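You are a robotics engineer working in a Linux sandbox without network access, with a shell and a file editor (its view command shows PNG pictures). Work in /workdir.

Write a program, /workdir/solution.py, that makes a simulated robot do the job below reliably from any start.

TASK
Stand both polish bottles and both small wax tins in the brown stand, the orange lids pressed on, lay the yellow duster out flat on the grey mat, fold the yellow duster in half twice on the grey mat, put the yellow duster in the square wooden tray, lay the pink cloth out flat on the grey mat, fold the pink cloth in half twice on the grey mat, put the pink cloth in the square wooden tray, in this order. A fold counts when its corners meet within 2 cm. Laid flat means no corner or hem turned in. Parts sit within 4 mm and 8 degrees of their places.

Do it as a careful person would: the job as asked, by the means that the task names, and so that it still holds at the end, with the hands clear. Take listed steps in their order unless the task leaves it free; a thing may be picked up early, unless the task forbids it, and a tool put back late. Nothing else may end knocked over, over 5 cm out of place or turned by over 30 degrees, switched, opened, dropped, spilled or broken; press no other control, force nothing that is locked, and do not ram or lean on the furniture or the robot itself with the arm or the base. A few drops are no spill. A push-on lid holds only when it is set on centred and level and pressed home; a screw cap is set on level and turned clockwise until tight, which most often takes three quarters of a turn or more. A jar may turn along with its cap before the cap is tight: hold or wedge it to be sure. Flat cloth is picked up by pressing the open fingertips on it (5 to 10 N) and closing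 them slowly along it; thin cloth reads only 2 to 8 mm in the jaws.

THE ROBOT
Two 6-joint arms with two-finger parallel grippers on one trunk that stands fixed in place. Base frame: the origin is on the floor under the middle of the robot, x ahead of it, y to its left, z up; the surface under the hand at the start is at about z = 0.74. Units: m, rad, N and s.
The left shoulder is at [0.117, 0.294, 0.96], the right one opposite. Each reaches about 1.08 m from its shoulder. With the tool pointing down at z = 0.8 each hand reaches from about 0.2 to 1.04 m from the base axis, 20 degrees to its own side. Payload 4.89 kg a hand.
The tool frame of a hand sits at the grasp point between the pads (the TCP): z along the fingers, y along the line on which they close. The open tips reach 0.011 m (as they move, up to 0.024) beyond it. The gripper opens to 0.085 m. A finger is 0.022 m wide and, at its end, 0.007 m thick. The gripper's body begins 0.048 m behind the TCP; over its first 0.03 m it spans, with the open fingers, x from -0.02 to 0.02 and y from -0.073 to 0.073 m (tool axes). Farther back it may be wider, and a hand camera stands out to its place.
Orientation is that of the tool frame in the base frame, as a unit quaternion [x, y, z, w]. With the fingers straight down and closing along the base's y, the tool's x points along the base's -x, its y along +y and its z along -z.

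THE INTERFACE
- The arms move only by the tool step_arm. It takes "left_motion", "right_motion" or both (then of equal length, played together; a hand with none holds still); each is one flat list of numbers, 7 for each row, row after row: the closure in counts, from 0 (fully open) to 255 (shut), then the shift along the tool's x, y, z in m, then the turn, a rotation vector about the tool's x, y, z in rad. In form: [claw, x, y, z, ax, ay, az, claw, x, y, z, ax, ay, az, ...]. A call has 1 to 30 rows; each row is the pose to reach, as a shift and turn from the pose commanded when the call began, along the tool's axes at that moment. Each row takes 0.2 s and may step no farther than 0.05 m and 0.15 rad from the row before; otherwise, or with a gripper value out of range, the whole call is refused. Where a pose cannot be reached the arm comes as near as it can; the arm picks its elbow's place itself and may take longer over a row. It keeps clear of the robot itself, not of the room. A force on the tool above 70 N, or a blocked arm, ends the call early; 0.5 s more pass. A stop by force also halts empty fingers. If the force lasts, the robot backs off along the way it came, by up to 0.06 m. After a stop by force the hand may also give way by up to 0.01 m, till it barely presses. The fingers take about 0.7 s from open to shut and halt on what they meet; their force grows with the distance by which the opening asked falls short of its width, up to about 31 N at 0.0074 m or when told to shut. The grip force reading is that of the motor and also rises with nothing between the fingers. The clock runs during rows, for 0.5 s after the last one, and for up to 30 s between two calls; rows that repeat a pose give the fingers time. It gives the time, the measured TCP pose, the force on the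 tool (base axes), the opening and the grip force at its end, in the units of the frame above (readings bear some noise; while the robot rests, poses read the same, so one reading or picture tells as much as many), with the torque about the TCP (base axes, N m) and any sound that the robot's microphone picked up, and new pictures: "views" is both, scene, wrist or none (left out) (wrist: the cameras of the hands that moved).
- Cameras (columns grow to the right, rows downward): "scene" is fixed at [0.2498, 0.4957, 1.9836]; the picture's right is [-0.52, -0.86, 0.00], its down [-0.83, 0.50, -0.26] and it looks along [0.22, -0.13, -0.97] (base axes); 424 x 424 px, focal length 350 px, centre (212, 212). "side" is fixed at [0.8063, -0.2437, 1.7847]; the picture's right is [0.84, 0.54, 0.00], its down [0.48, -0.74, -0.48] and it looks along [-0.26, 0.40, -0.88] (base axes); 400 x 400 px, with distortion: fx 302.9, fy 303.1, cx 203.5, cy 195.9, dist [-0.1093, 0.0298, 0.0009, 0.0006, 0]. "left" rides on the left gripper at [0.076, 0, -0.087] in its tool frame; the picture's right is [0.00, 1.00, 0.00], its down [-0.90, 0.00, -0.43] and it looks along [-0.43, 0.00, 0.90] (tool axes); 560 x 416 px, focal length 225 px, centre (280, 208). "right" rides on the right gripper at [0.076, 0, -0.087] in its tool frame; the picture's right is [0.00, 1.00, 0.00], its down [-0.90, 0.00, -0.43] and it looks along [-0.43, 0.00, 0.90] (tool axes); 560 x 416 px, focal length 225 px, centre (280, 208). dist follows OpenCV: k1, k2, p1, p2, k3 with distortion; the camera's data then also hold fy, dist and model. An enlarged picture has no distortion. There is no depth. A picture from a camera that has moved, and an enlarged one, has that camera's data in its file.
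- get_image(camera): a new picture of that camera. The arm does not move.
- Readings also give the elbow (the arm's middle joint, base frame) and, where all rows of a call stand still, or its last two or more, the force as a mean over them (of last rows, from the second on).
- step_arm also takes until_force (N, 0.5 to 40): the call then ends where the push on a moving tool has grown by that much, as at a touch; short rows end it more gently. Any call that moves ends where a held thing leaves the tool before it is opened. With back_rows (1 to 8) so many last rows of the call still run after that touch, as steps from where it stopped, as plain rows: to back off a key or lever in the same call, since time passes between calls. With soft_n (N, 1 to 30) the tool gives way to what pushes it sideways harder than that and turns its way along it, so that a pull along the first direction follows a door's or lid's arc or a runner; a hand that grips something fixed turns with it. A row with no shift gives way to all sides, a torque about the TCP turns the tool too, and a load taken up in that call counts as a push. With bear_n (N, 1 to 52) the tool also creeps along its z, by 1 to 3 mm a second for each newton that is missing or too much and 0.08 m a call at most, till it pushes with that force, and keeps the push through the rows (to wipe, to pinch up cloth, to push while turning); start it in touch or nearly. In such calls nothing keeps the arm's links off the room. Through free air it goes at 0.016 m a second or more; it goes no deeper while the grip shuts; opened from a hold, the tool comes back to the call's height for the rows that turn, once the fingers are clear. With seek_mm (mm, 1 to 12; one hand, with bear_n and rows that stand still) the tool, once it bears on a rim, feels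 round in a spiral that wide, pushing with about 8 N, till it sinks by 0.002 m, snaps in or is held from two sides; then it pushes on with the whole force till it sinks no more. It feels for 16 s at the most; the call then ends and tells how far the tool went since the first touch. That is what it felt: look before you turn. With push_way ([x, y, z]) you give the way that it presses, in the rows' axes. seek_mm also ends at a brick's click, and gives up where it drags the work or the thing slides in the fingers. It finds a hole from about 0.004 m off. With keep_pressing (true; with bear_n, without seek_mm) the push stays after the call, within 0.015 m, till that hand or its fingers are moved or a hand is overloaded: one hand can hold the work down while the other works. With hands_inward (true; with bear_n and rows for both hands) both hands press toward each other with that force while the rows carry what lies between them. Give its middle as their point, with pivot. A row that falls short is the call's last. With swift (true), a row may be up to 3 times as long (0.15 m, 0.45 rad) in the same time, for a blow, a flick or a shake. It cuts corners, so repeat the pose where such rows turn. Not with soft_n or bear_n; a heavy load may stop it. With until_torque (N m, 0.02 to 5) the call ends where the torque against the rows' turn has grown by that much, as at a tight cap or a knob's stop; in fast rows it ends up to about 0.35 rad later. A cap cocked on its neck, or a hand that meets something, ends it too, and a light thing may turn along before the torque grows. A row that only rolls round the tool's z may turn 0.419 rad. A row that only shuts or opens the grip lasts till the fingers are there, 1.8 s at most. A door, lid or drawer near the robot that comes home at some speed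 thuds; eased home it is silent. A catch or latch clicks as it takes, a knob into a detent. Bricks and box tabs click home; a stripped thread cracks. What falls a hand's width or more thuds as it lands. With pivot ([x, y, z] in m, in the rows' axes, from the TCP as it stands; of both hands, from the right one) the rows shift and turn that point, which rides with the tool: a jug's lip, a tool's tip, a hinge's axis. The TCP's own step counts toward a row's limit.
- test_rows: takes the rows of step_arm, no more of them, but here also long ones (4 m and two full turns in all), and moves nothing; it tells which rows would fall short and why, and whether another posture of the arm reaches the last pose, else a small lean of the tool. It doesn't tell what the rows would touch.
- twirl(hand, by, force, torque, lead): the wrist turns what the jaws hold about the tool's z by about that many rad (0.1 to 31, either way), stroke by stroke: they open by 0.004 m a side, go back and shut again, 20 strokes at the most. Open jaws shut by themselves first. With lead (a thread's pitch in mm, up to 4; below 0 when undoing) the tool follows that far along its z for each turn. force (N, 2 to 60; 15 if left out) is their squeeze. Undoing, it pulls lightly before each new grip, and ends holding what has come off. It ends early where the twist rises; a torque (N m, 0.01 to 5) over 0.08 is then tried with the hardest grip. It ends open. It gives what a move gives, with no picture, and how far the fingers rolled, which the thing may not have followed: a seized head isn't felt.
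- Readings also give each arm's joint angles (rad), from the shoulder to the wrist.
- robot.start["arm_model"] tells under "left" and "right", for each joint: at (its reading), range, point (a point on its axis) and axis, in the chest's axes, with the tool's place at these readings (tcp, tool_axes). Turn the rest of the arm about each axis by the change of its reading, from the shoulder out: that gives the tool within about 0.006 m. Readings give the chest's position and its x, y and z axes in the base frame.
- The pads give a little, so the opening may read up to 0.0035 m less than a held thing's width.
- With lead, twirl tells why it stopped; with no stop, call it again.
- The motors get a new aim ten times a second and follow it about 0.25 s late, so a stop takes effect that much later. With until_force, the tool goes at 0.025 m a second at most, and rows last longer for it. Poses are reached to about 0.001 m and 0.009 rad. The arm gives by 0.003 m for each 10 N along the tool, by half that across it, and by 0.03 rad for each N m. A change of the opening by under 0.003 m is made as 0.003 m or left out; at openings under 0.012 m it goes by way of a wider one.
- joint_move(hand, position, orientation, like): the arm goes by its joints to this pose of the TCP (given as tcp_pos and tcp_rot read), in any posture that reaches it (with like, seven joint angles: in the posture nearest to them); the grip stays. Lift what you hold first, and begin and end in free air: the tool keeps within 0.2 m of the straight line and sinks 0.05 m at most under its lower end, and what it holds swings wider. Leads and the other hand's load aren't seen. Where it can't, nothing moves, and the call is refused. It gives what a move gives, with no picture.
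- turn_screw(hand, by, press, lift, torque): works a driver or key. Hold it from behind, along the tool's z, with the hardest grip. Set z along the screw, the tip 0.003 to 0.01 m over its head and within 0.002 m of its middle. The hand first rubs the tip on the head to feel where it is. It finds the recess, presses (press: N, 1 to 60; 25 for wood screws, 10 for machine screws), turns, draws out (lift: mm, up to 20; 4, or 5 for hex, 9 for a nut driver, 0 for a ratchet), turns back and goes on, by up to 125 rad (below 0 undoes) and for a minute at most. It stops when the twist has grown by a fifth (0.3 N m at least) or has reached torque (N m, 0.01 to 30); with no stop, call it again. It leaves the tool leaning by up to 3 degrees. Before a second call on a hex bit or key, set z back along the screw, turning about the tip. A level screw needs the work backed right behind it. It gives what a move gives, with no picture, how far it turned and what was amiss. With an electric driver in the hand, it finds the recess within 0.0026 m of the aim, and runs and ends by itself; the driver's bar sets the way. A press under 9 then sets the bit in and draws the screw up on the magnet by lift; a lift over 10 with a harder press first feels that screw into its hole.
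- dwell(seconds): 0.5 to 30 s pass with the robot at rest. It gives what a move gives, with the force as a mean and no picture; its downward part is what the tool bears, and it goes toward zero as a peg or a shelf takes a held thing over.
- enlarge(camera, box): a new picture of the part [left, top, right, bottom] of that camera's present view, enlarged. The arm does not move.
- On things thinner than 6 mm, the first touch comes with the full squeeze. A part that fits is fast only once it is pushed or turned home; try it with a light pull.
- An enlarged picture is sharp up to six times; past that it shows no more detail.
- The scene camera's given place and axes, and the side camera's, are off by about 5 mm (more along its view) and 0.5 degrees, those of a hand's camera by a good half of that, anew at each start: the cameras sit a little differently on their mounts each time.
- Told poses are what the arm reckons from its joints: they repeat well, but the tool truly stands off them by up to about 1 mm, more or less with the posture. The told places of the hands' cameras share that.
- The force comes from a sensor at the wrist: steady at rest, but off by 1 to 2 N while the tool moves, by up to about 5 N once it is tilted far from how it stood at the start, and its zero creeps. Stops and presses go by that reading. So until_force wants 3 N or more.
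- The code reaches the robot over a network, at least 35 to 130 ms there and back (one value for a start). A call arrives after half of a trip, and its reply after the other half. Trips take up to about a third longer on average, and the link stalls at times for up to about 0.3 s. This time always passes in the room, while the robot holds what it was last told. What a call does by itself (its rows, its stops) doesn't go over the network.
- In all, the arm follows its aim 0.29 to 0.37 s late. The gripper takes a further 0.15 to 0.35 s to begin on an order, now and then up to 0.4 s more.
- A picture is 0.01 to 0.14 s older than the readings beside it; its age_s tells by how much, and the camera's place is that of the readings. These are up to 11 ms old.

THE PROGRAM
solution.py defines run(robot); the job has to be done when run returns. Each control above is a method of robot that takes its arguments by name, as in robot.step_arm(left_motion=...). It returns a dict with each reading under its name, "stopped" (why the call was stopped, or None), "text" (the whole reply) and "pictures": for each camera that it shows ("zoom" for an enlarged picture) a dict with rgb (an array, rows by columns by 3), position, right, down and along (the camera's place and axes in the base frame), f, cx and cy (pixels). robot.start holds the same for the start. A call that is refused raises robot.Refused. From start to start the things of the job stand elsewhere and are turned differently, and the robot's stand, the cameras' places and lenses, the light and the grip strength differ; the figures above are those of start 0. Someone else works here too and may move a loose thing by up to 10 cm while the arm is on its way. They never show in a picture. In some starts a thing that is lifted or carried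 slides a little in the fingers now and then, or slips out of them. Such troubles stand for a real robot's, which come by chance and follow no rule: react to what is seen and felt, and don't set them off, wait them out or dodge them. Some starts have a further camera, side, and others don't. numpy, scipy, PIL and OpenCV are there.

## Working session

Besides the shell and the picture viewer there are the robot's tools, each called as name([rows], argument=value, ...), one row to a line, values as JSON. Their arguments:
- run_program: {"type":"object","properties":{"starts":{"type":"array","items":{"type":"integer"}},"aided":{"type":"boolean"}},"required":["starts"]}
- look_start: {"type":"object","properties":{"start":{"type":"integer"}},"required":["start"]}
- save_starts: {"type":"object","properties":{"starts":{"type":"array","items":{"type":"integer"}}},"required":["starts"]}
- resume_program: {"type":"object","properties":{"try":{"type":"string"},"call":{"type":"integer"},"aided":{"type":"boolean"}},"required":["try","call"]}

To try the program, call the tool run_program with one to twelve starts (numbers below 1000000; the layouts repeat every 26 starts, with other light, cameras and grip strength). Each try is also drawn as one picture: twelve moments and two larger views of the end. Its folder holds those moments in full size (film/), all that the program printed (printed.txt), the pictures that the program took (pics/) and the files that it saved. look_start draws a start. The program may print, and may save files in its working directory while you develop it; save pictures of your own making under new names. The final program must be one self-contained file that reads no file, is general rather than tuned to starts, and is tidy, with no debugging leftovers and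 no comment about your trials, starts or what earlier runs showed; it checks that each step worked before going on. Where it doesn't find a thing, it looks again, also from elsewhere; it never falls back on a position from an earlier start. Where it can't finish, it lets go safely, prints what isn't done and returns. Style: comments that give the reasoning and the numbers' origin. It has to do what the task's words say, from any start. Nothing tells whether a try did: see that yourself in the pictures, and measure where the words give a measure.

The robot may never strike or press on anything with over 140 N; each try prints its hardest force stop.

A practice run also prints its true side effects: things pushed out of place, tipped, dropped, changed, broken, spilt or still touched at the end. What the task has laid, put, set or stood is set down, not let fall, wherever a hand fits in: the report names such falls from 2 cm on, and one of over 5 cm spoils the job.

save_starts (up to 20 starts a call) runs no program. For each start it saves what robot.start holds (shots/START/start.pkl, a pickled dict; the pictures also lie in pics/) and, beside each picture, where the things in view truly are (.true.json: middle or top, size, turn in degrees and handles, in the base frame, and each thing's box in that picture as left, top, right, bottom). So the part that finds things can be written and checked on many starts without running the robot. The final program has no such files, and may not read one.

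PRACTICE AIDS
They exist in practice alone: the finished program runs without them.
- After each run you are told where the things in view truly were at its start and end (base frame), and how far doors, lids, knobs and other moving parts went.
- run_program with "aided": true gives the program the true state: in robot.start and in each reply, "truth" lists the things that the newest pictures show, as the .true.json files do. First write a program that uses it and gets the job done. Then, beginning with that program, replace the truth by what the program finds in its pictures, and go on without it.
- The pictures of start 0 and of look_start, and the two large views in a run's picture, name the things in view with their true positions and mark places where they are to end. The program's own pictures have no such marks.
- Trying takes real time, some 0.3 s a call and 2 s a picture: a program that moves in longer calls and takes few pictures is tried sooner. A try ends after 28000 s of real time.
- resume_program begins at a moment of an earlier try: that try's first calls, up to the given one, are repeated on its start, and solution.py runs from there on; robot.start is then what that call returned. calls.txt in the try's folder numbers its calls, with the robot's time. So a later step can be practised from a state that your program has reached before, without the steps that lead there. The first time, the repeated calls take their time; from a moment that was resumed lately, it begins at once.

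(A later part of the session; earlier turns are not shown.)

run_program(starts=[106,108,109,110,111,112,113,114,115,116,117,118], aided=true)

```text
start 106: the program ran to its end; ended at 474 s after 320 calls; force stops 0; side effects: none; picture: runs/037_start106/film.png
truly, at the start (base frame, m): small wax tin middle [0.302, -0.018, 0.758], turned -65.0 degrees; polish bottle middle [0.431, 0.201, 0.783], turned 89.0 degrees; small wax tin middle [0.421, -0.043, 0.758], turned 47.0 degrees; polish bottle middle [0.447, 0.033, 0.783], turned 118.0 degrees; orange tin lid middle [0.355, 0.215, 0.747], turned -59.0 degrees; orange tin lid middle [0.371, 0.124, 0.747], turned 146.0 degrees; yellow duster middle [0.408, 0.911, 0.761], its own corners [[0.447, 0.8, 0.747], [0.44, 0.892, 0.741], [0.396, 1.058, 0.753], [0.431, 0.835, 0.768]], 24% lying open; grey mat top [0.555, 0.505, 0.742], turned -90.0 degrees; cloth tray top [0.736, 0.096, 0.747], turned -96.0 degrees; pink cloth middle [0.63, 0.925, 0.757], its own corners [[0.614, 1.04, 0.741], [0.61, 0.925, 0.741], [0.638, 0.772, 0.741], [0.559, 0.98, 0.746]], 32% lying open; brown polish stand middle [0.54, 0.094, 0.755], turned -90.0 degrees; square wooden tray middle [0.736, 0.096, 0.757], turned -96.0 degrees
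truly, at the end (base frame, m): small wax tin middle [0.541, 0.186, 0.772], turned -63.0 degrees; polish bottle middle [0.54, 0.053, 0.797], turned 90.0 degrees; small wax tin middle [0.54, 0.117, 0.772], turned 50.0 degrees; polish bottle middle [0.541, -0.006, 0.797], turned 120.0 degrees; orange tin lid middle [0.541, 0.186, 0.786], turned -57.0 degrees; orange tin lid middle [0.54, 0.117, 0.786], turned 148.0 degrees; yellow duster middle [0.404, 0.436, 0.746], its own corners [[0.475, 0.252, 0.743], [0.539, 0.537, 0.75], [0.378, 0.619, 0.743], [0.454, 0.337, 0.751]], 62% lying open; grey mat top [0.555, 0.505, 0.742], turned -90.0 degrees; cloth tray top [0.736, 0.096, 0.747], turned -96.0 degrees; pink cloth middle [0.63, 0.925, 0.757], its own corners [[0.614, 1.04, 0.741], [0.61, 0.925, 0.741], [0.638, 0.772, 0.741], [0.559, 0.98, 0.746]], 32% lying open; brown polish stand middle [0.54, 0.094, 0.755], turned -90.0 degrees
Not done: the yellow duster is not laid flat

start 108: the program ran to its end; ended at 2084 s after 1187 calls; force stops 0; side effects: none; picture: runs/037_start108/film.png
truly, at the start (base frame, m): small wax tin middle [0.603, -0.519, 0.758], turned -146.0 degrees; polish bottle middle [0.615, -0.437, 0.783], turned -141.0 degrees; small wax tin middle [0.684, -0.509, 0.758], turned 162.0 degrees; polish bottle middle [0.767, -0.455, 0.783], turned 123.0 degrees; orange tin lid middle [0.61, -0.313, 0.747], turned 65.0 degrees; orange tin lid middle [0.751, -0.331, 0.747], turned 87.0 degrees; yellow duster middle [0.75, 0.447, 0.761], its own corners [[0.77, 0.332, 0.741], [0.776, 0.414, 0.741], [0.716, 0.541, 0.757], [0.744, 0.373, 0.752]], 19% lying open; grey mat top [0.855, 0.005, 0.742], turned -90.0 degrees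; cloth tray top [1.027, -0.394, 0.747], turned -89.0 degrees; pink cloth middle [0.995, 0.378, 0.759], its own corners [[1.006, 0.479, 0.741], [0.982, 0.394, 0.741], [0.96, 0.345, 0.783], [0.971, 0.466, 0.741]], 26% lying open; brown polish stand middle [0.84, -0.406, 0.755], turned -90.0 degrees
truly, at the end (base frame, m): small wax tin middle [0.841, -0.316, 0.772], turned -135.0 degrees; polish bottle middle [0.84, -0.448, 0.797], turned -139.0 degrees; small wax tin middle [0.841, -0.385, 0.772], turned -173.0 degrees; polish bottle middle [0.84, -0.506, 0.797], turned 123.0 degrees; orange tin lid middle [0.842, -0.316, 0.787], turned 66.0 degrees; orange tin lid middle [0.842, -0.385, 0.787], turned 147.0 degrees; yellow duster middle [1.057, -0.365, 0.758], its own corners [[0.983, -0.445, 0.748], [1.003, -0.43, 0.748], [1.013, -0.422, 0.748], [0.973, -0.428, 0.748]], 24% lying open; grey mat top [0.855, 0.005, 0.742], turned -90.0 degrees; cloth tray top [1.027, -0.394, 0.747], turned -89.0 degrees; pink cloth middle [0.819, -0.075, 0.745], its own corners [[0.708, 0.051, 0.769], [0.937, 0.075, 0.754], [0.963, -0.23, 0.75], [0.676, -0.208, 0.758]], 87% lying open; brown polish stand middle [0.84, -0.406, 0.755], turned -90.0 degrees
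Not done: the pink cloth is not laid flat

start 109: the program ran to its end; ended at 2218 s after 1234 calls; force stops 0; side effects: none; picture: runs/037_start109/film.png
truly, at the start (base frame, m): small wax tin middle [0.473, -0.028, 0.758], turned -100.0 degrees; polish bottle middle [0.4, -0.1, 0.783], turned 48.0 degrees; small wax tin middle [0.545, -0.06, 0.758], turned 179.0 degrees; polish bottle middle [0.56, 0.097, 0.783], turned -22.0 degrees; orange tin lid middle [0.454, 0.053, 0.747], turned 118.0 degrees; orange tin lid middle [0.41, 0.143, 0.748], turned 135.0 degrees; yellow duster middle [0.46, 0.831, 0.759], its own corners [[0.511, 0.729, 0.741], [0.498, 0.805, 0.741], [0.404, 0.932, 0.741], [0.489, 0.766, 0.761]], 21% lying open; grey mat top [0.655, 0.405, 0.742], turned -90.0 degrees; cloth tray top [0.85, -0.008, 0.747], turned -93.0 degrees; pink cloth middle [0.705, 0.827, 0.764], its own corners [[0.726, 0.934, 0.741], [0.7, 0.858, 0.741], [0.686, 0.785, 0.778], [0.681, 0.873, 0.741]], 23% lying open; brown polish stand middle [0.64, -0.006, 0.755], turned -90.0 degrees; square wooden tray middle [0.85, -0.008, 0.757], turned -93.0 degrees
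truly, at the end (base frame, m): small wax tin middle [0.641, 0.086, 0.772], turned -98.0 degrees; polish bottle middle [0.64, -0.048, 0.797], turned 48.0 degrees; small wax tin middle [0.641, 0.017, 0.772], turned 142.0 degrees; polish bottle middle [0.64, -0.106, 0.797], turned -25.0 degrees; orange tin lid middle [0.641, 0.017, 0.786], turned 119.0 degrees; orange tin lid middle [0.641, 0.086, 0.786], turned 132.0 degrees; yellow duster middle [0.573, 0.354, 0.744], its own corners [[0.417, 0.498, 0.743], [0.422, 0.211, 0.756], [0.73, 0.213, 0.743], [0.714, 0.481, 0.743]], 98% lying open; grey mat top [0.655, 0.405, 0.742], turned -90.0 degrees; cloth tray top [0.85, -0.008, 0.747], turned -93.0 degrees; pink cloth middle [0.705, 0.827, 0.764], its own corners [[0.726, 0.934, 0.741], [0.7, 0.858, 0.741], [0.686, 0.785, 0.778], [0.681, 0.873, 0.741]], 23% lying open; brown polish stand middle [0.64, -0.006, 0.755], turned -90.0 degrees
Not done: the yellow duster is not laid flat

start 110: the program ran to its end; ended at 1969 s after 1127 calls; force stops 0; side effects: none; picture: runs/037_start110/film.png
truly, at the start (base frame, m): small wax tin middle [0.603, 0.023, 0.758], turned 48.0 degrees; polish bottle middle [0.512, -0.097, 0.783], turned -117.0 degrees; small wax tin middle [0.588, -0.115, 0.758], turned 89.0 degrees; polish bottle middle [0.476, -0.011, 0.783], turned -2.0 degrees; orange tin lid middle [0.44, 0.086, 0.747], turned 97.0 degrees; orange tin lid middle [0.549, 0.114, 0.747], turned 114.0 degrees; yellow duster middle [0.593, 0.851, 0.765], its own corners [[0.639, 0.738, 0.752], [0.639, 0.828, 0.741], [0.526, 0.92, 0.741], [0.595, 0.764, 0.772]], 16% lying open; grey mat top [0.705, 0.405, 0.742], turned -90.0 degrees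; cloth tray top [0.894, -0.032, 0.747], turned -89.0 degrees; pink cloth middle [0.801, 0.846, 0.761], its own corners [[0.807, 0.952, 0.741], [0.797, 0.85, 0.741], [0.762, 0.797, 0.784], [0.736, 0.91, 0.745]], 26% lying open; brown polish stand middle [0.69, -0.006, 0.755], turned -90.0 degrees
truly, at the end (base frame, m): small wax tin middle [0.692, 0.017, 0.772], turned 56.0 degrees; polish bottle middle [0.69, -0.105, 0.797], turned -134.0 degrees; small wax tin middle [0.69, 0.084, 0.772], turned 110.0 degrees; polish bottle middle [0.69, -0.048, 0.797], turned 0.0 degrees; orange tin lid middle [0.691, 0.084, 0.787], turned 95.0 degrees; orange tin lid middle [0.692, 0.017, 0.787], turned 116.0 degrees; yellow duster middle [0.584, 0.284, 0.751], its own corners [[0.555, 0.379, 0.772], [0.571, 0.358, 0.749], [0.58, 0.372, 0.743], [0.557, 0.367, 0.759]], 26% lying open; grey mat top [0.705, 0.405, 0.742], turned -90.0 degrees; cloth tray top [0.894, -0.032, 0.747], turned -89.0 degrees; pink cloth middle [0.801, 0.846, 0.761], its own corners [[0.807, 0.952, 0.741], [0.797, 0.85, 0.741], [0.762, 0.797, 0.784], [0.736, 0.91, 0.745]], 26% lying open; brown polish stand middle [0.69, -0.006, 0.755], turned -90.0 degrees; square wooden tray middle [0.894, -0.032, 0.757], turned -89.0 degrees; orange t-shirt middle [0.655, -0.344, 0.752], its own corners (two of the hem, then the upper outer ends) [[0.461, -0.341, 0.745], [0.457, -0.354, 0.765], [0.609, -0.426, 0.759], [0.604, -0.264, 0.759]], the middle of its top edge [0.765, -0.358, 0.759], 37% lying open
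Not done: the yellow duster is folded only once

start 111: the program ran to its end; ended at 2170 s after 1265 calls; force stops 0; side effects: none; picture: runs/037_start111/film.png
truly, at the start (base frame, m): small wax tin middle [0.45, -0.382, 0.758], turned -83.0 degrees; polish bottle middle [0.452, -0.454, 0.783], turned -134.0 degrees; small wax tin middle [0.537, -0.423, 0.758], turned -38.0 degrees; polish bottle middle [0.537, -0.301, 0.783], turned 8.0 degrees; orange tin lid middle [0.409, -0.283, 0.747], turned 174.0 degrees; orange tin lid middle [0.506, -0.524, 0.747], turned -77.0 degrees; yellow duster middle [0.509, 0.414, 0.761], its own corners [[0.48, 0.311, 0.741], [0.542, 0.38, 0.741], [0.491, 0.513, 0.774], [0.463, 0.331, 0.741]], 18% lying open; grey mat top [0.655, 0.005, 0.742], turned -90.0 degrees; cloth tray top [0.836, -0.401, 0.747], turned -89.0 degrees; pink cloth middle [0.767, 0.444, 0.759], its own corners [[0.737, 0.523, 0.741], [0.754, 0.45, 0.741], [0.733, 0.389, 0.78], [0.72, 0.513, 0.741]], 24% lying open; brown polish stand middle [0.64, -0.406, 0.755], turned -90.0 degrees
truly, at the end (base frame, m): small wax tin middle [0.641, -0.314, 0.772], turned -81.0 degrees; polish bottle middle [0.64, -0.506, 0.797], turned -123.0 degrees; small wax tin middle [0.64, -0.384, 0.772], turned -12.0 degrees; polish bottle middle [0.639, -0.448, 0.797], turned 8.0 degrees; orange tin lid middle [0.641, -0.314, 0.786], turned 172.0 degrees; orange tin lid middle [0.64, -0.384, 0.786], turned -59.0 degrees; yellow duster middle [0.563, -0.021, 0.751], its own corners [[0.657, 0.007, 0.744], [0.661, 0.014, 0.76], [0.646, -0.044, 0.743], [0.622, -0.072, 0.756]], 31% lying open; grey mat top [0.655, 0.005, 0.742], turned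 -90.0 degrees; cloth tray top [0.836, -0.401, 0.747], turned -89.0 degrees; pink cloth middle [0.767, 0.444, 0.759], its own corners [[0.737, 0.523, 0.741], [0.754, 0.45, 0.741], [0.733, 0.389, 0.78], [0.72, 0.513, 0.741]], 24% lying open; brown polish stand middle [0.64, -0.406, 0.755], turned -90.0 degrees; square wooden tray middle [0.836, -0.401, 0.757], turned -89.0 degrees; orange t-shirt middle [0.605, -0.744, 0.752], its own corners (two of the hem, then the upper outer ends) [[0.411, -0.741, 0.745], [0.407, -0.754, 0.765], [0.559, -0.826, 0.759], [0.554, -0.664, 0.759]], the middle of its top edge [0.715, -0.758, 0.759], 37% lying open
Not done: the yellow duster is folded only once

start 112: the program ran to its end; ended at 1897 s after 1106 calls; force stops 0; side effects: none; picture: runs/037_start112/film.png
truly, at the start (base frame, m): small wax tin middle [0.393, 0.035, 0.758], turned -5.0 degrees; polish bottle middle [0.549, -0.029, 0.783], turned -20.0 degrees; small wax tin middle [0.386, -0.09, 0.758], turned -70.0 degrees; polish bottle middle [0.484, 0.051, 0.783], turned 161.0 degrees; orange tin lid middle [0.512, -0.115, 0.747], turned -13.0 degrees; orange tin lid middle [0.477, 0.132, 0.747], turned 77.0 degrees; yellow duster middle [0.46, 0.867, 0.761], its own corners [[0.52, 0.774, 0.741], [0.507, 0.841, 0.741], [0.416, 0.956, 0.741], [0.473, 0.787, 0.75]], 19% lying open; grey mat top [0.655, 0.455, 0.742], turned -90.0 degrees; cloth tray top [0.851, 0.037, 0.747], turned -89.0 degrees; pink cloth middle [0.723, 0.864, 0.757], its own corners [[0.745, 0.963, 0.741], [0.733, 0.902, 0.741], [0.655, 0.858, 0.749], [0.709, 0.965, 0.742]], 28% lying open; brown polish stand middle [0.64, 0.044, 0.755], turned -90.0 degrees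; square wooden tray middle [0.851, 0.037, 0.757], turned -89.0 degrees
truly, at the end (base frame, m): small wax tin middle [0.645, 0.067, 0.772], turned -10.0 degrees; polish bottle middle [0.645, -0.056, 0.797], turned -18.0 degrees; small wax tin middle [0.645, 0.136, 0.772], turned -72.0 degrees; polish bottle middle [0.644, 0.003, 0.797], turned 169.0 degrees; orange tin lid middle [0.645, 0.136, 0.786], turned -11.0 degrees; orange tin lid middle [0.645, 0.067, 0.786], turned 79.0 degrees; yellow duster middle [0.489, 0.389, 0.749], its own corners [[0.394, 0.268, 0.743], [0.398, 0.257, 0.743], [0.403, 0.558, 0.761], [0.501, 0.427, 0.747]], 51% lying open; grey mat top [0.655, 0.455, 0.742], turned -90.0 degrees; cloth tray top [0.851, 0.037, 0.747], turned -89.0 degrees; pink cloth middle [0.723, 0.864, 0.757], its own corners [[0.745, 0.963, 0.741], [0.733, 0.902, 0.741], [0.655, 0.858, 0.749], [0.709, 0.965, 0.742]], 28% lying open; brown polish stand middle [0.644, 0.044, 0.755], turned -90.0 degrees
Not done: the yellow duster is not laid flat

start 113: the program ran to its end; ended at 2021 s after 1183 calls; force stops 0; side effects: none; picture: runs/037_start113/film.png
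truly, at the start (base frame, m): small wax tin middle [0.36, 0.072, 0.758], turned 33.0 degrees; polish bottle middle [0.481, 0.022, 0.783], turned -169.0 degrees; small wax tin middle [0.563, 0.095, 0.758], turned -160.0 degrees; polish bottle middle [0.541, -0.034, 0.783], turned -99.0 degrees; orange tin lid middle [0.469, 0.096, 0.747], turned 127.0 degrees; orange tin lid middle [0.432, -0.102, 0.747], turned 65.0 degrees; yellow duster middle [0.475, 0.861, 0.761], its own corners [[0.472, 0.739, 0.743], [0.523, 0.826, 0.741], [0.427, 0.95, 0.755], [0.488, 0.778, 0.763]], 19% lying open; grey mat top [0.655, 0.405, 0.742], turned -90.0 degrees; cloth tray top [0.831, -0.023, 0.747], turned -90.0 degrees; pink cloth middle [0.726, 0.82, 0.763], its own corners [[0.723, 0.935, 0.751], [0.726, 0.842, 0.741], [0.691, 0.797, 0.767], [0.702, 0.894, 0.742]], 24% lying open; brown polish stand middle [0.64, -0.006, 0.755], turned -90.0 degrees; square wooden tray middle [0.831, -0.023, 0.757], turned -90.0 degrees
truly, at the end (base frame, m): small wax tin middle [0.641, 0.086, 0.772], turned 33.0 degrees; polish bottle middle [0.641, -0.048, 0.797], turned -170.0 degrees; small wax tin middle [0.641, 0.016, 0.772], turned -82.0 degrees; polish bottle middle [0.64, -0.106, 0.797], turned -103.0 degrees; orange tin lid middle [0.642, 0.016, 0.787], turned 125.0 degrees; orange tin lid middle [0.641, 0.086, 0.786], turned 68.0 degrees; yellow duster middle [0.647, 0.38, 0.746], its own corners [[0.483, 0.456, 0.743], [0.671, 0.364, 0.745], [0.788, 0.256, 0.752], [0.533, 0.294, 0.743]], 60% lying open; grey mat top [0.655, 0.405, 0.742], turned -90.0 degrees; cloth tray top [0.831, -0.023, 0.747], turned -90.0 degrees; pink cloth middle [0.726, 0.82, 0.763], its own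 corners [[0.723, 0.935, 0.751], [0.726, 0.842, 0.741], [0.691, 0.797, 0.767], [0.702, 0.894, 0.742]], 24% lying open; brown polish stand middle [0.64, -0.006, 0.755], turned -90.0 degrees; square wooden tray middle [0.831, -0.023, 0.757], turned -90.0 degrees
Not done: the yellow duster is not laid flat

start 114: the program ran to its end; ended at 1425 s after 872 calls; force stops 0; side effects: none; picture: runs/037_start114/film.png
truly, at the start (base frame, m): small wax tin middle [0.327, -0.027, 0.758], turned 28.0 degrees; polish bottle middle [0.327, -0.102, 0.783], turned 19.0 degrees; small wax tin middle [0.307, 0.07, 0.758], turned -7.0 degrees; polish bottle middle [0.457, 0.028, 0.783], turned 117.0 degrees; orange tin lid middle [0.314, 0.144, 0.747], turned -77.0 degrees; orange tin lid middle [0.413, 0.136, 0.747], turned -131.0 degrees; yellow duster middle [0.39, 0.907, 0.761], its own corners [[0.413, 0.797, 0.741], [0.419, 0.872, 0.741], [0.351, 1.004, 0.753], [0.366, 0.818, 0.745]], 18% lying open; grey mat top [0.555, 0.455, 0.742], turned -90.0 degrees; cloth tray top [0.74, 0.05, 0.747], turned -86.0 degrees; pink cloth middle [0.625, 0.862, 0.761], its own corners [[0.582, 0.951, 0.741], [0.597, 0.879, 0.741], [0.578, 0.796, 0.78], [0.56, 0.903, 0.743]], 26% lying open; brown polish stand middle [0.54, 0.044, 0.755], turned -90.0 degrees; square wooden tray middle [0.74, 0.05, 0.757], turned -86.0 degrees; orange t-shirt middle [0.505, -0.294, 0.752], its own corners (two of the hem, then the upper outer ends) [[0.311, -0.291, 0.745], [0.307, -0.304, 0.765], [0.459, -0.376, 0.759], [0.454, -0.214, 0.759]], the middle of its top edge [0.615, -0.308, 0.759], 37% lying open
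truly, at the end (base frame, m): small wax tin middle [0.541, 0.067, 0.772], turned 28.0 degrees; polish bottle middle [0.54, 0.003, 0.797], turned 20.0 degrees; small wax tin middle [0.542, 0.136, 0.772], turned -7.0 degrees; polish bottle middle [0.541, -0.056, 0.797], turned 119.0 degrees; orange tin lid middle [0.542, 0.136, 0.786], turned -75.0 degrees; orange tin lid middle [0.541, 0.067, 0.786], turned -133.0 degrees; yellow duster middle [0.403, 0.389, 0.756], its own corners [[0.342, 0.421, 0.744], [0.304, 0.316, 0.751], [0.446, 0.372, 0.743], [0.312, 0.334, 0.747]], 35% lying open; grey mat top [0.555, 0.455, 0.742], turned -90.0 degrees; cloth tray top [0.74, 0.05, 0.747], turned -86.0 degrees; pink cloth middle [0.625, 0.862, 0.761], its own corners [[0.582, 0.951, 0.741], [0.597, 0.879, 0.741], [0.578, 0.796, 0.78], [0.56, 0.903, 0.743]], 26% lying open; brown polish stand middle [0.541, 0.044, 0.755], turned -90.0 degrees
Not done: the yellow duster is not laid flat

start 115: the program ran to its end; ended at 1991 s after 1119 calls; force stops 0; side effects: none; picture: runs/037_start115/film.png
truly, at the start (base frame, m): small wax tin middle [0.433, -0.052, 0.758], turned -59.0 degrees; polish bottle middle [0.32, -0.119, 0.783], turned 109.0 degrees; small wax tin middle [0.449, 0.024, 0.758], turned -178.0 degrees; polish bottle middle [0.47, -0.119, 0.783], turned -13.0 degrees; orange tin lid middle [0.335, 0.103, 0.747], turned 129.0 degrees; orange tin lid middle [0.427, 0.105, 0.747], turned 15.0 degrees; yellow duster middle [0.343, 0.834, 0.762], its own corners [[0.395, 0.735, 0.748], [0.392, 0.823, 0.741], [0.291, 0.922, 0.741], [0.366, 0.748, 0.758]], 18% lying open; grey mat top [0.555, 0.405, 0.742], turned -90.0 degrees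; cloth tray top [0.737, -0.024, 0.747], turned -88.0 degrees; pink cloth middle [0.659, 0.849, 0.761], its own corners [[0.648, 0.94, 0.741], [0.657, 0.854, 0.741], [0.605, 0.804, 0.774], [0.644, 0.924, 0.741]], 24% lying open; brown polish stand middle [0.54, -0.006, 0.755], turned -90.0 degrees; square wooden tray middle [0.737, -0.024, 0.757], turned -88.0 degrees
truly, at the end (base frame, m): small wax tin middle [0.538, 0.089, 0.772], turned -92.0 degrees; polish bottle middle [0.535, -0.044, 0.797], turned 100.0 degrees; small wax tin middle [0.536, 0.021, 0.772], turned -119.0 degrees; polish bottle middle [0.534, -0.103, 0.797], turned -13.0 degrees; orange tin lid middle [0.538, 0.089, 0.786], turned 128.0 degrees; orange tin lid middle [0.536, 0.021, 0.786], turned -11.0 degrees; yellow duster middle [0.556, 0.337, 0.744], its own corners [[0.698, 0.49, 0.743], [0.43, 0.481, 0.743], [0.417, 0.186, 0.758], [0.694, 0.175, 0.749]], 96% lying open; grey mat top [0.555, 0.405, 0.742], turned -90.0 degrees; cloth tray top [0.737, -0.024, 0.747], turned -88.0 degrees; pink cloth middle [0.659, 0.849, 0.761], its own corners [[0.648, 0.94, 0.741], [0.657, 0.854, 0.741], [0.605, 0.804, 0.774], [0.644, 0.924, 0.741]], 24% lying open; brown polish stand middle [0.536, -0.002, 0.755], turned -91.0 degrees; square wooden tray middle [0.737, -0.024, 0.757], turned -88.0 degrees; orange t-shirt middle [0.505, -0.344, 0.752], its own corners (two of the hem, then the upper outer ends) [[0.311, -0.341, 0.745], [0.307, -0.354, 0.765], [0.459, -0.426, 0.759], [0.454, -0.264, 0.759]], the middle of its top edge [0.615, -0.358, 0.759], 37% lying open
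Not done: the yellow duster is not laid flat

start 116: the program ran to its end; ended at 2101 s after 1178 calls; force stops 0; side effects: none; picture: runs/037_start116/film.png
truly, at the start (base frame, m): small wax tin middle [0.452, -0.115, 0.758], turned 175.0 degrees; polish bottle middle [0.393, 0.013, 0.783], turned 75.0 degrees; small wax tin middle [0.317, -0.019, 0.758], turned -101.0 degrees; polish bottle middle [0.469, -0.026, 0.783], turned 19.0 degrees; orange tin lid middle [0.349, 0.095, 0.747], turned -157.0 degrees; orange tin lid middle [0.457, 0.097, 0.747], turned -76.0 degrees; yellow duster middle [0.37, 0.821, 0.762], its own corners [[0.392, 0.708, 0.745], [0.414, 0.798, 0.741], [0.325, 0.917, 0.75], [0.376, 0.735, 0.763]], 18% lying open; grey mat top [0.555, 0.405, 0.742], turned -90.0 degrees; cloth tray top [0.73, 0.013, 0.747], turned -88.0 degrees; pink cloth middle [0.698, 0.807, 0.764], its own corners [[0.702, 0.903, 0.741], [0.675, 0.827, 0.741], [0.677, 0.761, 0.785], [0.678, 0.872, 0.757]], 20% lying open; brown polish stand middle [0.54, -0.006, 0.755], turned -90.0 degrees; square wooden tray middle [0.73, 0.013, 0.757], turned -88.0 degrees
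truly, at the end (base frame, m): small wax tin middle [0.54, 0.017, 0.772], turned -140.0 degrees; polish bottle middle [0.54, -0.048, 0.797], turned 75.0 degrees; small wax tin middle [0.539, 0.085, 0.772], turned -99.0 degrees; polish bottle middle [0.54, -0.106, 0.797], turned 4.0 degrees; orange tin lid middle [0.539, 0.085, 0.787], turned -154.0 degrees; orange tin lid middle [0.54, 0.017, 0.787], turned -129.0 degrees; yellow duster middle [0.541, 0.38, 0.744], its own corners [[0.415, 0.535, 0.758], [0.684, 0.527, 0.747], [0.686, 0.222, 0.743], [0.419, 0.246, 0.75]], 99% lying open; grey mat top [0.555, 0.405, 0.742], turned -90.0 degrees; cloth tray top [0.73, 0.013, 0.747], turned -88.0 degrees; pink cloth middle [0.698, 0.807, 0.764], its own corners [[0.702, 0.903, 0.741], [0.675, 0.827, 0.741], [0.677, 0.761, 0.785], [0.678, 0.872, 0.757]], 20% lying open; brown polish stand middle [0.54, -0.006, 0.755], turned -90.0 degrees; square wooden tray middle [0.73, 0.013, 0.757], turned -88.0 degrees; orange t-shirt middle [0.505, -0.344, 0.752], its own corners (two of the hem, then the upper outer ends) [[0.311, -0.341, 0.745], [0.307, -0.354, 0.765], [0.459, -0.426, 0.759], [0.454, -0.264, 0.759]], the middle of its top edge [0.615, -0.358, 0.759], 37% lying open
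Not done: the yellow duster is not laid flat

start 117: the program ran to its end; ended at 2078 s after 1165 calls; force stops 0; side effects: none; picture: runs/037_start117/film.png
truly, at the start (base frame, m): small wax tin middle [0.596, -0.422, 0.758], turned -67.0 degrees; polish bottle middle [0.732, -0.53, 0.783], turned -46.0 degrees; small wax tin middle [0.759, -0.424, 0.758], turned -127.0 degrees; polish bottle middle [0.657, -0.53, 0.783], turned 124.0 degrees; orange tin lid middle [0.693, -0.346, 0.747], turned 88.0 degrees; orange tin lid middle [0.678, -0.43, 0.747], turned 107.0 degrees; yellow duster middle [0.712, 0.411, 0.764], its own corners [[0.706, 0.297, 0.746], [0.748, 0.385, 0.741], [0.674, 0.507, 0.763], [0.716, 0.338, 0.777]], 17% lying open; grey mat top [0.855, 0.005, 0.742], turned -90.0 degrees; cloth tray top [1.04, -0.423, 0.747], turned -91.0 degrees; pink cloth middle [0.99, 0.39, 0.764], its own corners [[0.988, 0.488, 0.741], [0.979, 0.438, 0.743], [0.934, 0.346, 0.781], [0.979, 0.447, 0.742]], 23% lying open
truly, at the end (base frame, m): small wax tin middle [0.842, -0.315, 0.772], turned -62.0 degrees; polish bottle middle [0.841, -0.506, 0.797], turned 2.0 degrees; small wax tin middle [0.841, -0.383, 0.772], turned -37.0 degrees; polish bottle middle [0.84, -0.448, 0.797], turned 134.0 degrees; orange tin lid middle [0.841, -0.384, 0.787], turned 86.0 degrees; orange tin lid middle [0.842, -0.315, 0.786], turned 108.0 degrees; yellow duster middle [0.82, 0.044, 0.745], its own corners [[0.998, -0.068, 0.754], [0.947, 0.204, 0.752], [0.641, 0.156, 0.75], [0.751, -0.082, 0.743]], 94% lying open; grey mat top [0.855, 0.005, 0.742], turned -90.0 degrees; cloth tray top [1.04, -0.423, 0.747], turned -91.0 degrees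; pink cloth middle [0.99, 0.39, 0.764], its own corners [[0.988, 0.488, 0.741], [0.979, 0.438, 0.743], [0.934, 0.346, 0.781], [0.979, 0.447, 0.742]], 23% lying open; brown polish stand middle [0.84, -0.406, 0.755], turned -90.0 degrees
Not done: the yellow duster is not laid flat

start 118: the program ran to its end; ended at 2105 s after 1199 calls; force stops 0; side effects: none; picture: runs/037_start118/film.png
truly, at the start (base frame, m): small wax tin middle [0.35, -0.069, 0.758], turned -175.0 degrees; polish bottle middle [0.474, -0.152, 0.783], turned 111.0 degrees; small wax tin middle [0.501, -0.049, 0.758], turned 165.0 degrees; polish bottle middle [0.365, -0.146, 0.783], turned -17.0 degrees; orange tin lid middle [0.377, 0.041, 0.747], turned 132.0 degrees; orange tin lid middle [0.492, 0.024, 0.747], turned 4.0 degrees; yellow duster middle [0.413, 0.809, 0.76], its own corners [[0.391, 0.696, 0.758], [0.439, 0.77, 0.741], [0.396, 0.91, 0.762], [0.412, 0.731, 0.762]], 18% lying open; grey mat top [0.605, 0.355, 0.742], turned -90.0 degrees; cloth tray top [0.768, -0.062, 0.747], turned -88.0 degrees; pink cloth middle [0.627, 0.747, 0.76], its own corners [[0.653, 0.851, 0.741], [0.624, 0.763, 0.741], [0.621, 0.711, 0.778], [0.586, 0.83, 0.742]], 27% lying open; brown polish stand middle [0.59, -0.056, 0.755], turned -90.0 degrees; square wooden tray middle [0.768, -0.062, 0.757], turned -88.0 degrees
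truly, at the end (base frame, m): small wax tin middle [0.59, 0.035, 0.772], turned -175.0 degrees; polish bottle middle [0.59, -0.155, 0.797], turned 103.0 degrees; small wax tin middle [0.591, -0.033, 0.772], turned 169.0 degrees; polish bottle middle [0.59, -0.098, 0.797], turned -19.0 degrees; orange tin lid middle [0.59, 0.035, 0.786], turned 135.0 degrees; orange tin lid middle [0.591, -0.033, 0.786], turned -37.0 degrees; yellow duster middle [0.698, 0.285, 0.744], its own corners [[0.561, 0.121, 0.745], [0.83, 0.156, 0.763], [0.839, 0.447, 0.748], [0.552, 0.435, 0.743]], 99% lying open; grey mat top [0.605, 0.355, 0.742], turned -90.0 degrees; cloth tray top [0.768, -0.062, 0.747], turned -88.0 degrees; pink cloth middle [0.627, 0.747, 0.76], its own corners [[0.653, 0.851, 0.741], [0.624, 0.763, 0.741], [0.621, 0.711, 0.778], [0.586, 0.83, 0.742]], 27% lying open; square wooden tray middle [0.768, -0.062, 0.757], turned -88.0 degrees; brown polish stand middle [0.59, -0.056, 0.755], turned -90.0 degrees
Not done: the yellow duster is not laid flat
```

```bash
cd /workdir; python3 tmp/ls.py 037
```

```text
037_start106 parts 256/379 
   yellow  1:.24 O 2:.40 P !a_hand_fell_short_of_its_pose !a_hand_fell_short_of_its_pose !a_hand_fell_short_of_its_pose !a_hand_fell_short_of_its_pose !a_hand_fell_short_of_its_pose !a_hand_fell_short_of_its_pose !a_hand_fell_short_of_its_pose !a_hand_fell_short_of_its_pose !a_hand_fell_short_of_its_pose !a_hand_fell_short_of_its_pose !a_hand_fell_short_of_its_pose !a_hand_fell_short_of_its_pose !a_hand_fell_short_of_its_pose !a_hand_fell_short_of_its_pose !a_hand_fell_short_of_its_pose !a_hand_fell_short_of_its_pose !a_hand_fell_short_of_its_pose !a_hand_fell_short_of_its_pose !a_hand_fell_short_of_its_pose !a_hand_fell_short_of_its_pose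 !a_hand_fell_short_of_its_pose !a_hand_fell_short_of_its_pose !a_hand_fell_short_of_its_pose !a_hand_fell_short_of_its_pose !a_hand_fell_short_of_its_pose !a_hand_fell_short_of_its_pose !a_hand_fell_short_of_its_pose !a_hand_fell_short_of_its_pose !a_hand_fell_short_of_its_pose !a_hand_fell_short_of_its_pose !a_hand_fell_short_of_its_pose !a_hand_fell_short_of_its_pose !a_hand_fell_short_of_its_pose !a_hand_fell_short_of_its_pose !a_hand_fell_short_of_its_pose !a_hand_fell_short_of_its_pose !a_hand_fell_short_of_its_pose !a_hand_fell_short_of_its_pose !a_hand_fell_short_of_its_pose !a_hand_fell_short_of_its_pose !a_hand_fell_short_of_its_pose !a_hand_fell_short_of_its_pose !a_hand_fell_short_of_its_pose !a_hand_fell_short_of_its_pose !a_hand_fell_short_of_its_pose !a_hand_fell_short_of_its_pose !a_hand_fell_short_of_its_pose !a_hand_fell_short_of_its_pose !a_hand_fell_short_of_its_pose !a_hand_fell_short_of_its_pose !a_hand_fell_short_of_its_pose !a_hand_fell_short_of_its_pose !a_hand_fell_short_of_its_pose !a_hand_fell_short_of_its_pose !a_hand_fell_short_of_its_pose !a_hand_fell_short_of_its_pose !a_hand_fell_short_of_its_pose !a_hand_fell_short_of_its_pose !he_yellow_duster_is_not_laid_flat end 474/848
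037_start108 parts 266/384 
   yellow  1:.19 O 2:.31 P 3:.90 DRAG 4:.98 FOLD10 5:E1=11/299 FOLD20 6:E2=22 STOW[ 7:E2=40 UNFOLD 
   pink  1:.26 O 2:.33 P 3:.78 DRAG 4:.78 IRON IRON IRON IRON 5:.82 IRON IRON IRON 6:.87 DRAG 7:.89 DRAG 8:.88 IRON IRON IRON IRON 9:.90 IRON IRON 10:.89 PW !miss 11:.89 Pf 12:.88 DRAG 13:.94 IRON IRON IRON IRON 14:.94 PW 15:.93 DRAG 16:.94 IRON IRON IRON IRON 17:.93 PW 18:.93 DRAG 19:.94 IRON IRON IRON IRON 20:.92 PWf 21:.97 DRAG IRON 22:.98 FOLD10 23:E1=26/297 UNFOLD 24:.50 Pf 25:.53 NUDGE 26:.52 PWf !miss 27:.52 Pf !miss 28:.51 Pf !miss 29:.52 Pf !miss 30:.52 Pf !miss 31:.53 Pf !miss 32:.50 Pf 33:.43 Pf 34:.76 DRAG 35:.79 DRAG 36:.81 IRON IRON IRON IRON IRON !he_pink_cloth_is_not_laid_flat end 2084/4580
037_start109 parts 275/376 
   yellow  1:.21 O 2:.62 Pf 3:.85 DRAG 4:.85 IRON IRON IRON IRON 5:.95 DRAG 6:.96 IRON 7:.98 FOLD10 8:E1=12/300 FOLD20 9:E1=77/132 UNFOLD O 10:.51 P 11:.95 DRAG 12:.97 DRAG 13:.98 IRON IRON 14:.97 P 15:.96 DRAG 16:.98 DRAG 17:.98 IRON IRON 18:.98 Pf 19:.95 DRAG 20:.94 DRAG 21:.95 DRAG 22:.96 IRON IRON IRON IRON IRON 23:.97 DRAG 24:.96 IRON 25:.97 FOLD10 26:E1=30/317 UNFOLD 27:.48 Pf 28:.96 DRAG 29:.97 IRON 30:.97 NUDGE 31:.97 DRAG 32:.95 IRON IRON 33:.96 DRAG 34:.99 PW 35:1.00 DRAG 36:.98 DRAG 37:1.00 IRON IRON 38:.97 FOLD10 39:E1=27/321 UNFOLD 40:.98 DRAG 41:.97 IRON 42:.99 FOLD10 43:E1=9/299 FOLD20 44:E2=85 UNFOLD O 45:.32 P 46:.73 P 47:.98 DRAG 48:.99 DRAG 49:.99 IRON IRON 50:.98 PW !he_yellow_duster_is_not_laid_flat end 2218/4539
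037_start110 !the_tin_has_been_moved parts 276/399 
   yellow  1:.16 O 2:.43 P 3:.65 Pf 4:.82 DRAG 5:.90 DRAG 6:.90 NUDGE 7:.90 IRON IRON IRON 8:.88 PW 9:.99 FOLD10 10:E1=19/314 FOLD20 11:E2=74 UNFOLD O 12:.72 PW 13:.99 FOLD10 14:E1=26/314 UNFOLD 15:.50 PW 16:.98 DRAG 17:.98 FOLD10 18:E1=18/298 FOLD20 19:E2=63 UNFOLD O 20:.53 NUDGE 21:.55 Pf 22:.63 PW 23:.97 DRAG 24:.96 DRAG 25:.97 IRON 26:.97 NUDGE 27:.98 FOLD10 28:E1=23/317 UNFOLD 29:.98 FOLD10 30:E1=26/303 UNFOLD 31:.48 NUDGE 32:.47 PW 33:.52 NUDGE 34:.50 Pf 35:.51 P 36:.88 DRAG 37:.90 DRAG 38:.90 IRON IRON IRON 39:.96 DRAG 40:.99 IRON 41:.98 NUDGE 42:.96 IRON 43:.98 FOLD10 44:E1=20/283 FOLD20 !he_yellow_duster_is_folded_only_once end 1969/4535
037_start111 parts 270/360 
   yellow  1:.18 O 2:.26 O 3:.24 O 4:.31 P 5:.50 P 6:.94 DRAG 7:.97 DRAG 8:.97 DRAG 9:.96 IRON 10:.97 FOLD10 11:E1=11/318 FOLD20 12:E1=42/126 UNFOLD O 13:.45 P 14:.95 DRAG 15:.98 FOLD10 16:E1=22/319 FOLD20 17:E2=59 UNFOLD O !miss 18:.26 P !miss 19:.26 O 20:.26 P 21:.79 DRAG 22:.83 DRAG 23:.87 DRAG 24:.88 IRON IRON IRON IRON IRON 25:.87 DRAG 26:.88 PW 27:.98 DRAG 28:.99 IRON 29:.99 PWf 30:.97 DRAG 31:.97 DRAG 32:.97 IRON IRON 33:.98 PW 34:.96 DRAG 35:.97 IRON 36:.97 PW 37:.99 DRAG 38:.98 IRON 39:.98 PWf 40:.96 DRAG 41:.97 DRAG 42:.97 IRON IRON 43:.97 PW 44:.99 DRAG 45:.98 IRON 46:.98 IRON 47:.98 PW 48:.98 DRAG 49:.97 IRON 50:.97 PWf 51:.99 FOLD10 52:E1=15/294 FOLD20 !he_yellow_duster_is_folded_only_once end 2170/4586
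037_start112 parts 295/454 
   yellow  1:.19 O 2:.38 NUDGE 3:.38 PW 4:.42 P 5:.98 DRAG 6:.98 DRAG 7:1.00 IRON 8:1.00 FOLD10 9:E1=17/301 FOLD20 10:E1=26/91 UNFOLD O 11:.39 P 12:.84 Pf 13:.95 DRAG 14:.96 IRON IRON 15:.96 DRAG 16:.96 IRON 17:.97 PW 18:.98 DRAG 19:.98 IRON 20:.98 FOLD10 21:E1=14/299 FOLD20 22:E2=59 UNFOLD O 23:.45 P 24:.98 IRON 25:.98 FOLD10 26:E1=12/297 FOLD20 27:E2=56 UNFOLD O !miss 28:.25 O 29:.34 NUDGE 30:.34 Pf 31:.65 PW 32:.52 Pf 33:.92 DRAG 34:.93 IRON IRON IRON 35:.97 DRAG 36:.97 IRON 37:.97 DRAG 38:.96 IRON 39:.97 FOLD10 40:E1=26/313 UNFOLD 41:.50 P 42:.49 P 43:.49 P !he_yellow_duster_is_not_laid_flat end 1897/4502
037_start113 parts 261/385 
   yellow  1:.19 O 2:.18 O 3:.45 PW 4:.98 FOLD10 5:E1=11/300 FOLD20 6:E2=53 UNFOLD O 7:.54 P 8:.80 P 9:.97 DRAG 10:.98 DRAG 11:.98 IRON 12:.98 IRON 13:.98 DRAG 14:.99 IRON 15:.99 IRON 16:.99 PW 17:.99 DRAG 18:.98 DRAG 19:.99 IRON 20:.99 PWf 21:.97 IRON 22:.97 DRAG 23:.97 IRON 24:.97 DRAG 25:.99 IRON 26:.99 FOLD10 27:E1=24/296 UNFOLD 28:.98 DRAG 29:.98 DRAG 30:.99 IRON 31:.99 FOLD10 32:E1=33/293 UNFOLD 33:.50 Pf 34:.48 PWf !miss 35:.47 NUDGE 36:.47 Pf !miss 37:.46 Pf 38:1.00 DRAG 39:1.00 DRAG 40:.99 IRON IRON 41:.99 FOLD10 42:E1=24/318 UNFOLD 43:.98 DRAG 44:.98 DRAG 45:1.00 IRON IRON 46:1.00 FOLD10 47:E1=30/299 UNFOLD 48:.51 NUDGE 49:.51 PWf 50:.63 Pf !miss !he_yellow_duster_is_not_laid_flat end 2021/4548
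037_start114 parts 255/355 
   yellow  1:.18 O 2:.49 P !miss 3:.50 NUDGE 4:.49 P 5:.64 P 6:.96 DRAG 7:.99 DRAG 8:.98 IRON 9:.98 FOLD10 10:E1=31/314 UNFOLD 11:.52 PW 12:.99 DRAG 13:.98 IRON 14:.97 PW 15:.98 DRAG 16:1.00 IRON 17:1.00 PWf 18:.97 DRAG 19:.97 DRAG 20:.97 IRON 21:.97 IRON 22:.98 PW 23:.96 DRAG 24:.96 DRAG 25:.96 IRON 26:.96 FOLD10 27:E1=25/293 UNFOLD 28:1.00 FOLD10 29:E1=21/299 FOLD20 30:E2=58 UNFOLD O 31:.39 NUDGE 32:.39 P !a_hand_fell_short_of_its_pose !a_hand_fell_short_of_its_pose !a_hand_fell_short_of_its_pose !a_hand_fell_short_of_its_pose !a_hand_fell_short_of_its_pose !a_hand_fell_short_of_its_pose !a_hand_fell_short_of_its_pose !a_hand_fell_short_of_its_pose !a_hand_fell_short_of_its_pose !a_hand_fell_short_of_its_pose !a_hand_fell_short_of_its_pose !a_hand_fell_short_of_its_pose !a_hand_fell_short_of_its_pose !a_hand_fell_short_of_its_pose !a_hand_fell_short_of_its_pose !a_hand_fell_short_of_its_pose !a_hand_fell_short_of_its_pose !a_hand_fell_short_of_its_pose !a_hand_fell_short_of_its_pose !a_hand_fell_short_of_its_pose !a_hand_fell_short_of_its_pose !a_hand_fell_short_of_its_pose !a_hand_fell_short_of_its_pose !a_hand_fell_short_of_its_pose !a_hand_fell_short_of_its_pose !a_hand_fell_short_of_its_pose !a_hand_fell_short_of_its_pose !a_hand_fell_short_of_its_pose !he_yellow_duster_is_not_laid_flat end 1425/3000
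037_start115 parts 307/430 
   yellow  1:.18 O 2:.32 P 3:.75 PW 4:1.00 FOLD10 5:E1=16/322 FOLD20 6:E1=70/120 UNFOLD O 7:.51 P 8:.85 DRAG 9:.98 FOLD10 10:E1=10/301 FOLD20 11:E2=33 UNFOLD O 12:.31 O 13:.36 P 14:.39 PW 15:.98 FOLD10 16:E1=26/316 UNFOLD 17:.98 FOLD10 18:E1=24/318 UNFOLD 19:.97 DRAG 20:.98 FOLD10 21:E1=38/316 UNFOLD 22:.52 PW 23:.98 DRAG 24:1.00 IRON 25:.99 IRON 26:.99 P 27:.98 DRAG 28:.99 IRON 29:.99 FOLD10 30:E1=63/315 UNFOLD 31:.54 PW 32:.57 P 33:.58 NUDGE 34:.57 P 35:.94 DRAG 36:.96 DRAG 37:.96 IRON 38:.96 DRAG 39:.97 DRAG 40:.98 Pf 41:.97 DRAG 42:.96 DRAG 43:.96 DRAG !he_yellow_duster_is_not_laid_flat end 1990/4533
037_start116 !the_tin_is_not_where_it_was parts 286/410 
   yellow  1:.18 O 2:.28 O 3:.42 PW 4:.90 DRAG 5:.97 FOLD10 6:E1=11/300 FOLD20 7:E2=56 UNFOLD O 8:.36 P !miss 9:.36 P 10:.65 P 11:.94 DRAG 12:.97 NUDGE 13:.98 IRON 14:.98 FOLD10 15:E1=14/296 FOLD20 16:E2=31 UNFOLD O 17:.35 O 18:.64 P 19:.86 DRAG 20:.96 DRAG 21:.95 IRON IRON IRON 22:.94 P 23:.95 DRAG 24:.96 DRAG 25:.95 IRON IRON IRON 26:.95 Pf 27:.96 DRAG 28:.95 DRAG 29:.96 IRON IRON IRON 30:.97 IRON 31:.98 IRON 32:.98 Pf 33:.96 DRAG 34:.95 DRAG 35:.96 DRAG 36:.96 IRON IRON IRON 37:.95 DRAG 38:.97 IRON 39:.97 P 40:.96 DRAG 41:.97 DRAG 42:.96 IRON IRON 43:.95 P 44:.98 DRAG 45:.98 IRON IRON 46:.97 Pf 47:.98 DRAG !he_yellow_duster_is_not_laid_flat end 2101/4537
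037_start117 !the_tin_has_been_moved parts 287/387 
   yellow  1:.17 O 2:.30 P 3:.76 PW 4:1.00 FOLD10 5:E1=18/298 FOLD20 6:E2=81 UNFOLD O 7:.39 P 8:.99 FOLD10 9:E1=51/297 UNFOLD 10:.99 DRAG 11:.98 IRON 12:.99 IRON 13:.99 NUDGE 14:.99 FOLD10 15:E1=37/328 UNFOLD 16:.54 P 17:.80 P 18:.98 DRAG 19:.97 IRON 20:.97 IRON 21:.97 IRON IRON 22:.97 PW 23:1.00 DRAG 24:.98 IRON IRON 25:.97 PWf 26:.99 DRAG 27:.98 IRON 28:.98 DRAG 29:.98 FOLD10 30:E1=27/292 UNFOLD 31:.99 DRAG 32:1.00 FOLD10 33:E1=21/316 FOLD20 34:E1=47/91 UNFOLD O 35:.42 Pf 36:.64 Pf 37:.98 DRAG 38:.98 FOLD10 39:E1=24/291 UNFOLD 40:.51 Pf 41:.50 NUDGE 42:.67 Pf 43:.91 DRAG 44:.96 DRAG 45:.94 IRON IRON IRON !he_yellow_duster_is_not_laid_flat end 2078/4517
037_start118 !the_tin_has_been_moved parts 273/364 
   yellow  1:.18 O 2:.26 P 3:.53 P 4:.96 DRAG 5:.98 IRON 6:.98 FOLD10 7:E1=13/315 FOLD20 8:E2=33 UNFOLD O 9:.45 PW 10:.52 PW 11:.59 P 12:.79 DRAG 13:.82 IRON IRON IRON IRON 14:.85 PW !miss 15:.84 Pf 16:.86 DRAG 17:.87 DRAG 18:.92 DRAG 19:.91 IRON IRON IRON 20:.96 DRAG 21:.98 IRON 22:.98 FOLD10 23:E1=16/298 FOLD20 24:E2=31 UNFOLD O 25:.55 PWf 26:.72 Pf 27:.90 DRAG 28:.90 DRAG 29:.90 IRON IRON IRON 30:.99 FOLD10 31:E1=16/315 FOLD20 32:E2=34 UNFOLD O 33:.43 PWf 34:.60 PWf 35:.43 Pf 36:.50 Pf 37:.90 DRAG 38:.95 DRAG 39:.95 DRAG 40:.95 IRON IRON 41:.97 DRAG 42:.96 DRAG 43:.97 IRON 44:.98 PW 45:.98 DRAG 46:.99 IRON 47:.99 P !he_yellow_duster_is_not_laid_flat end 2105/4569
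```

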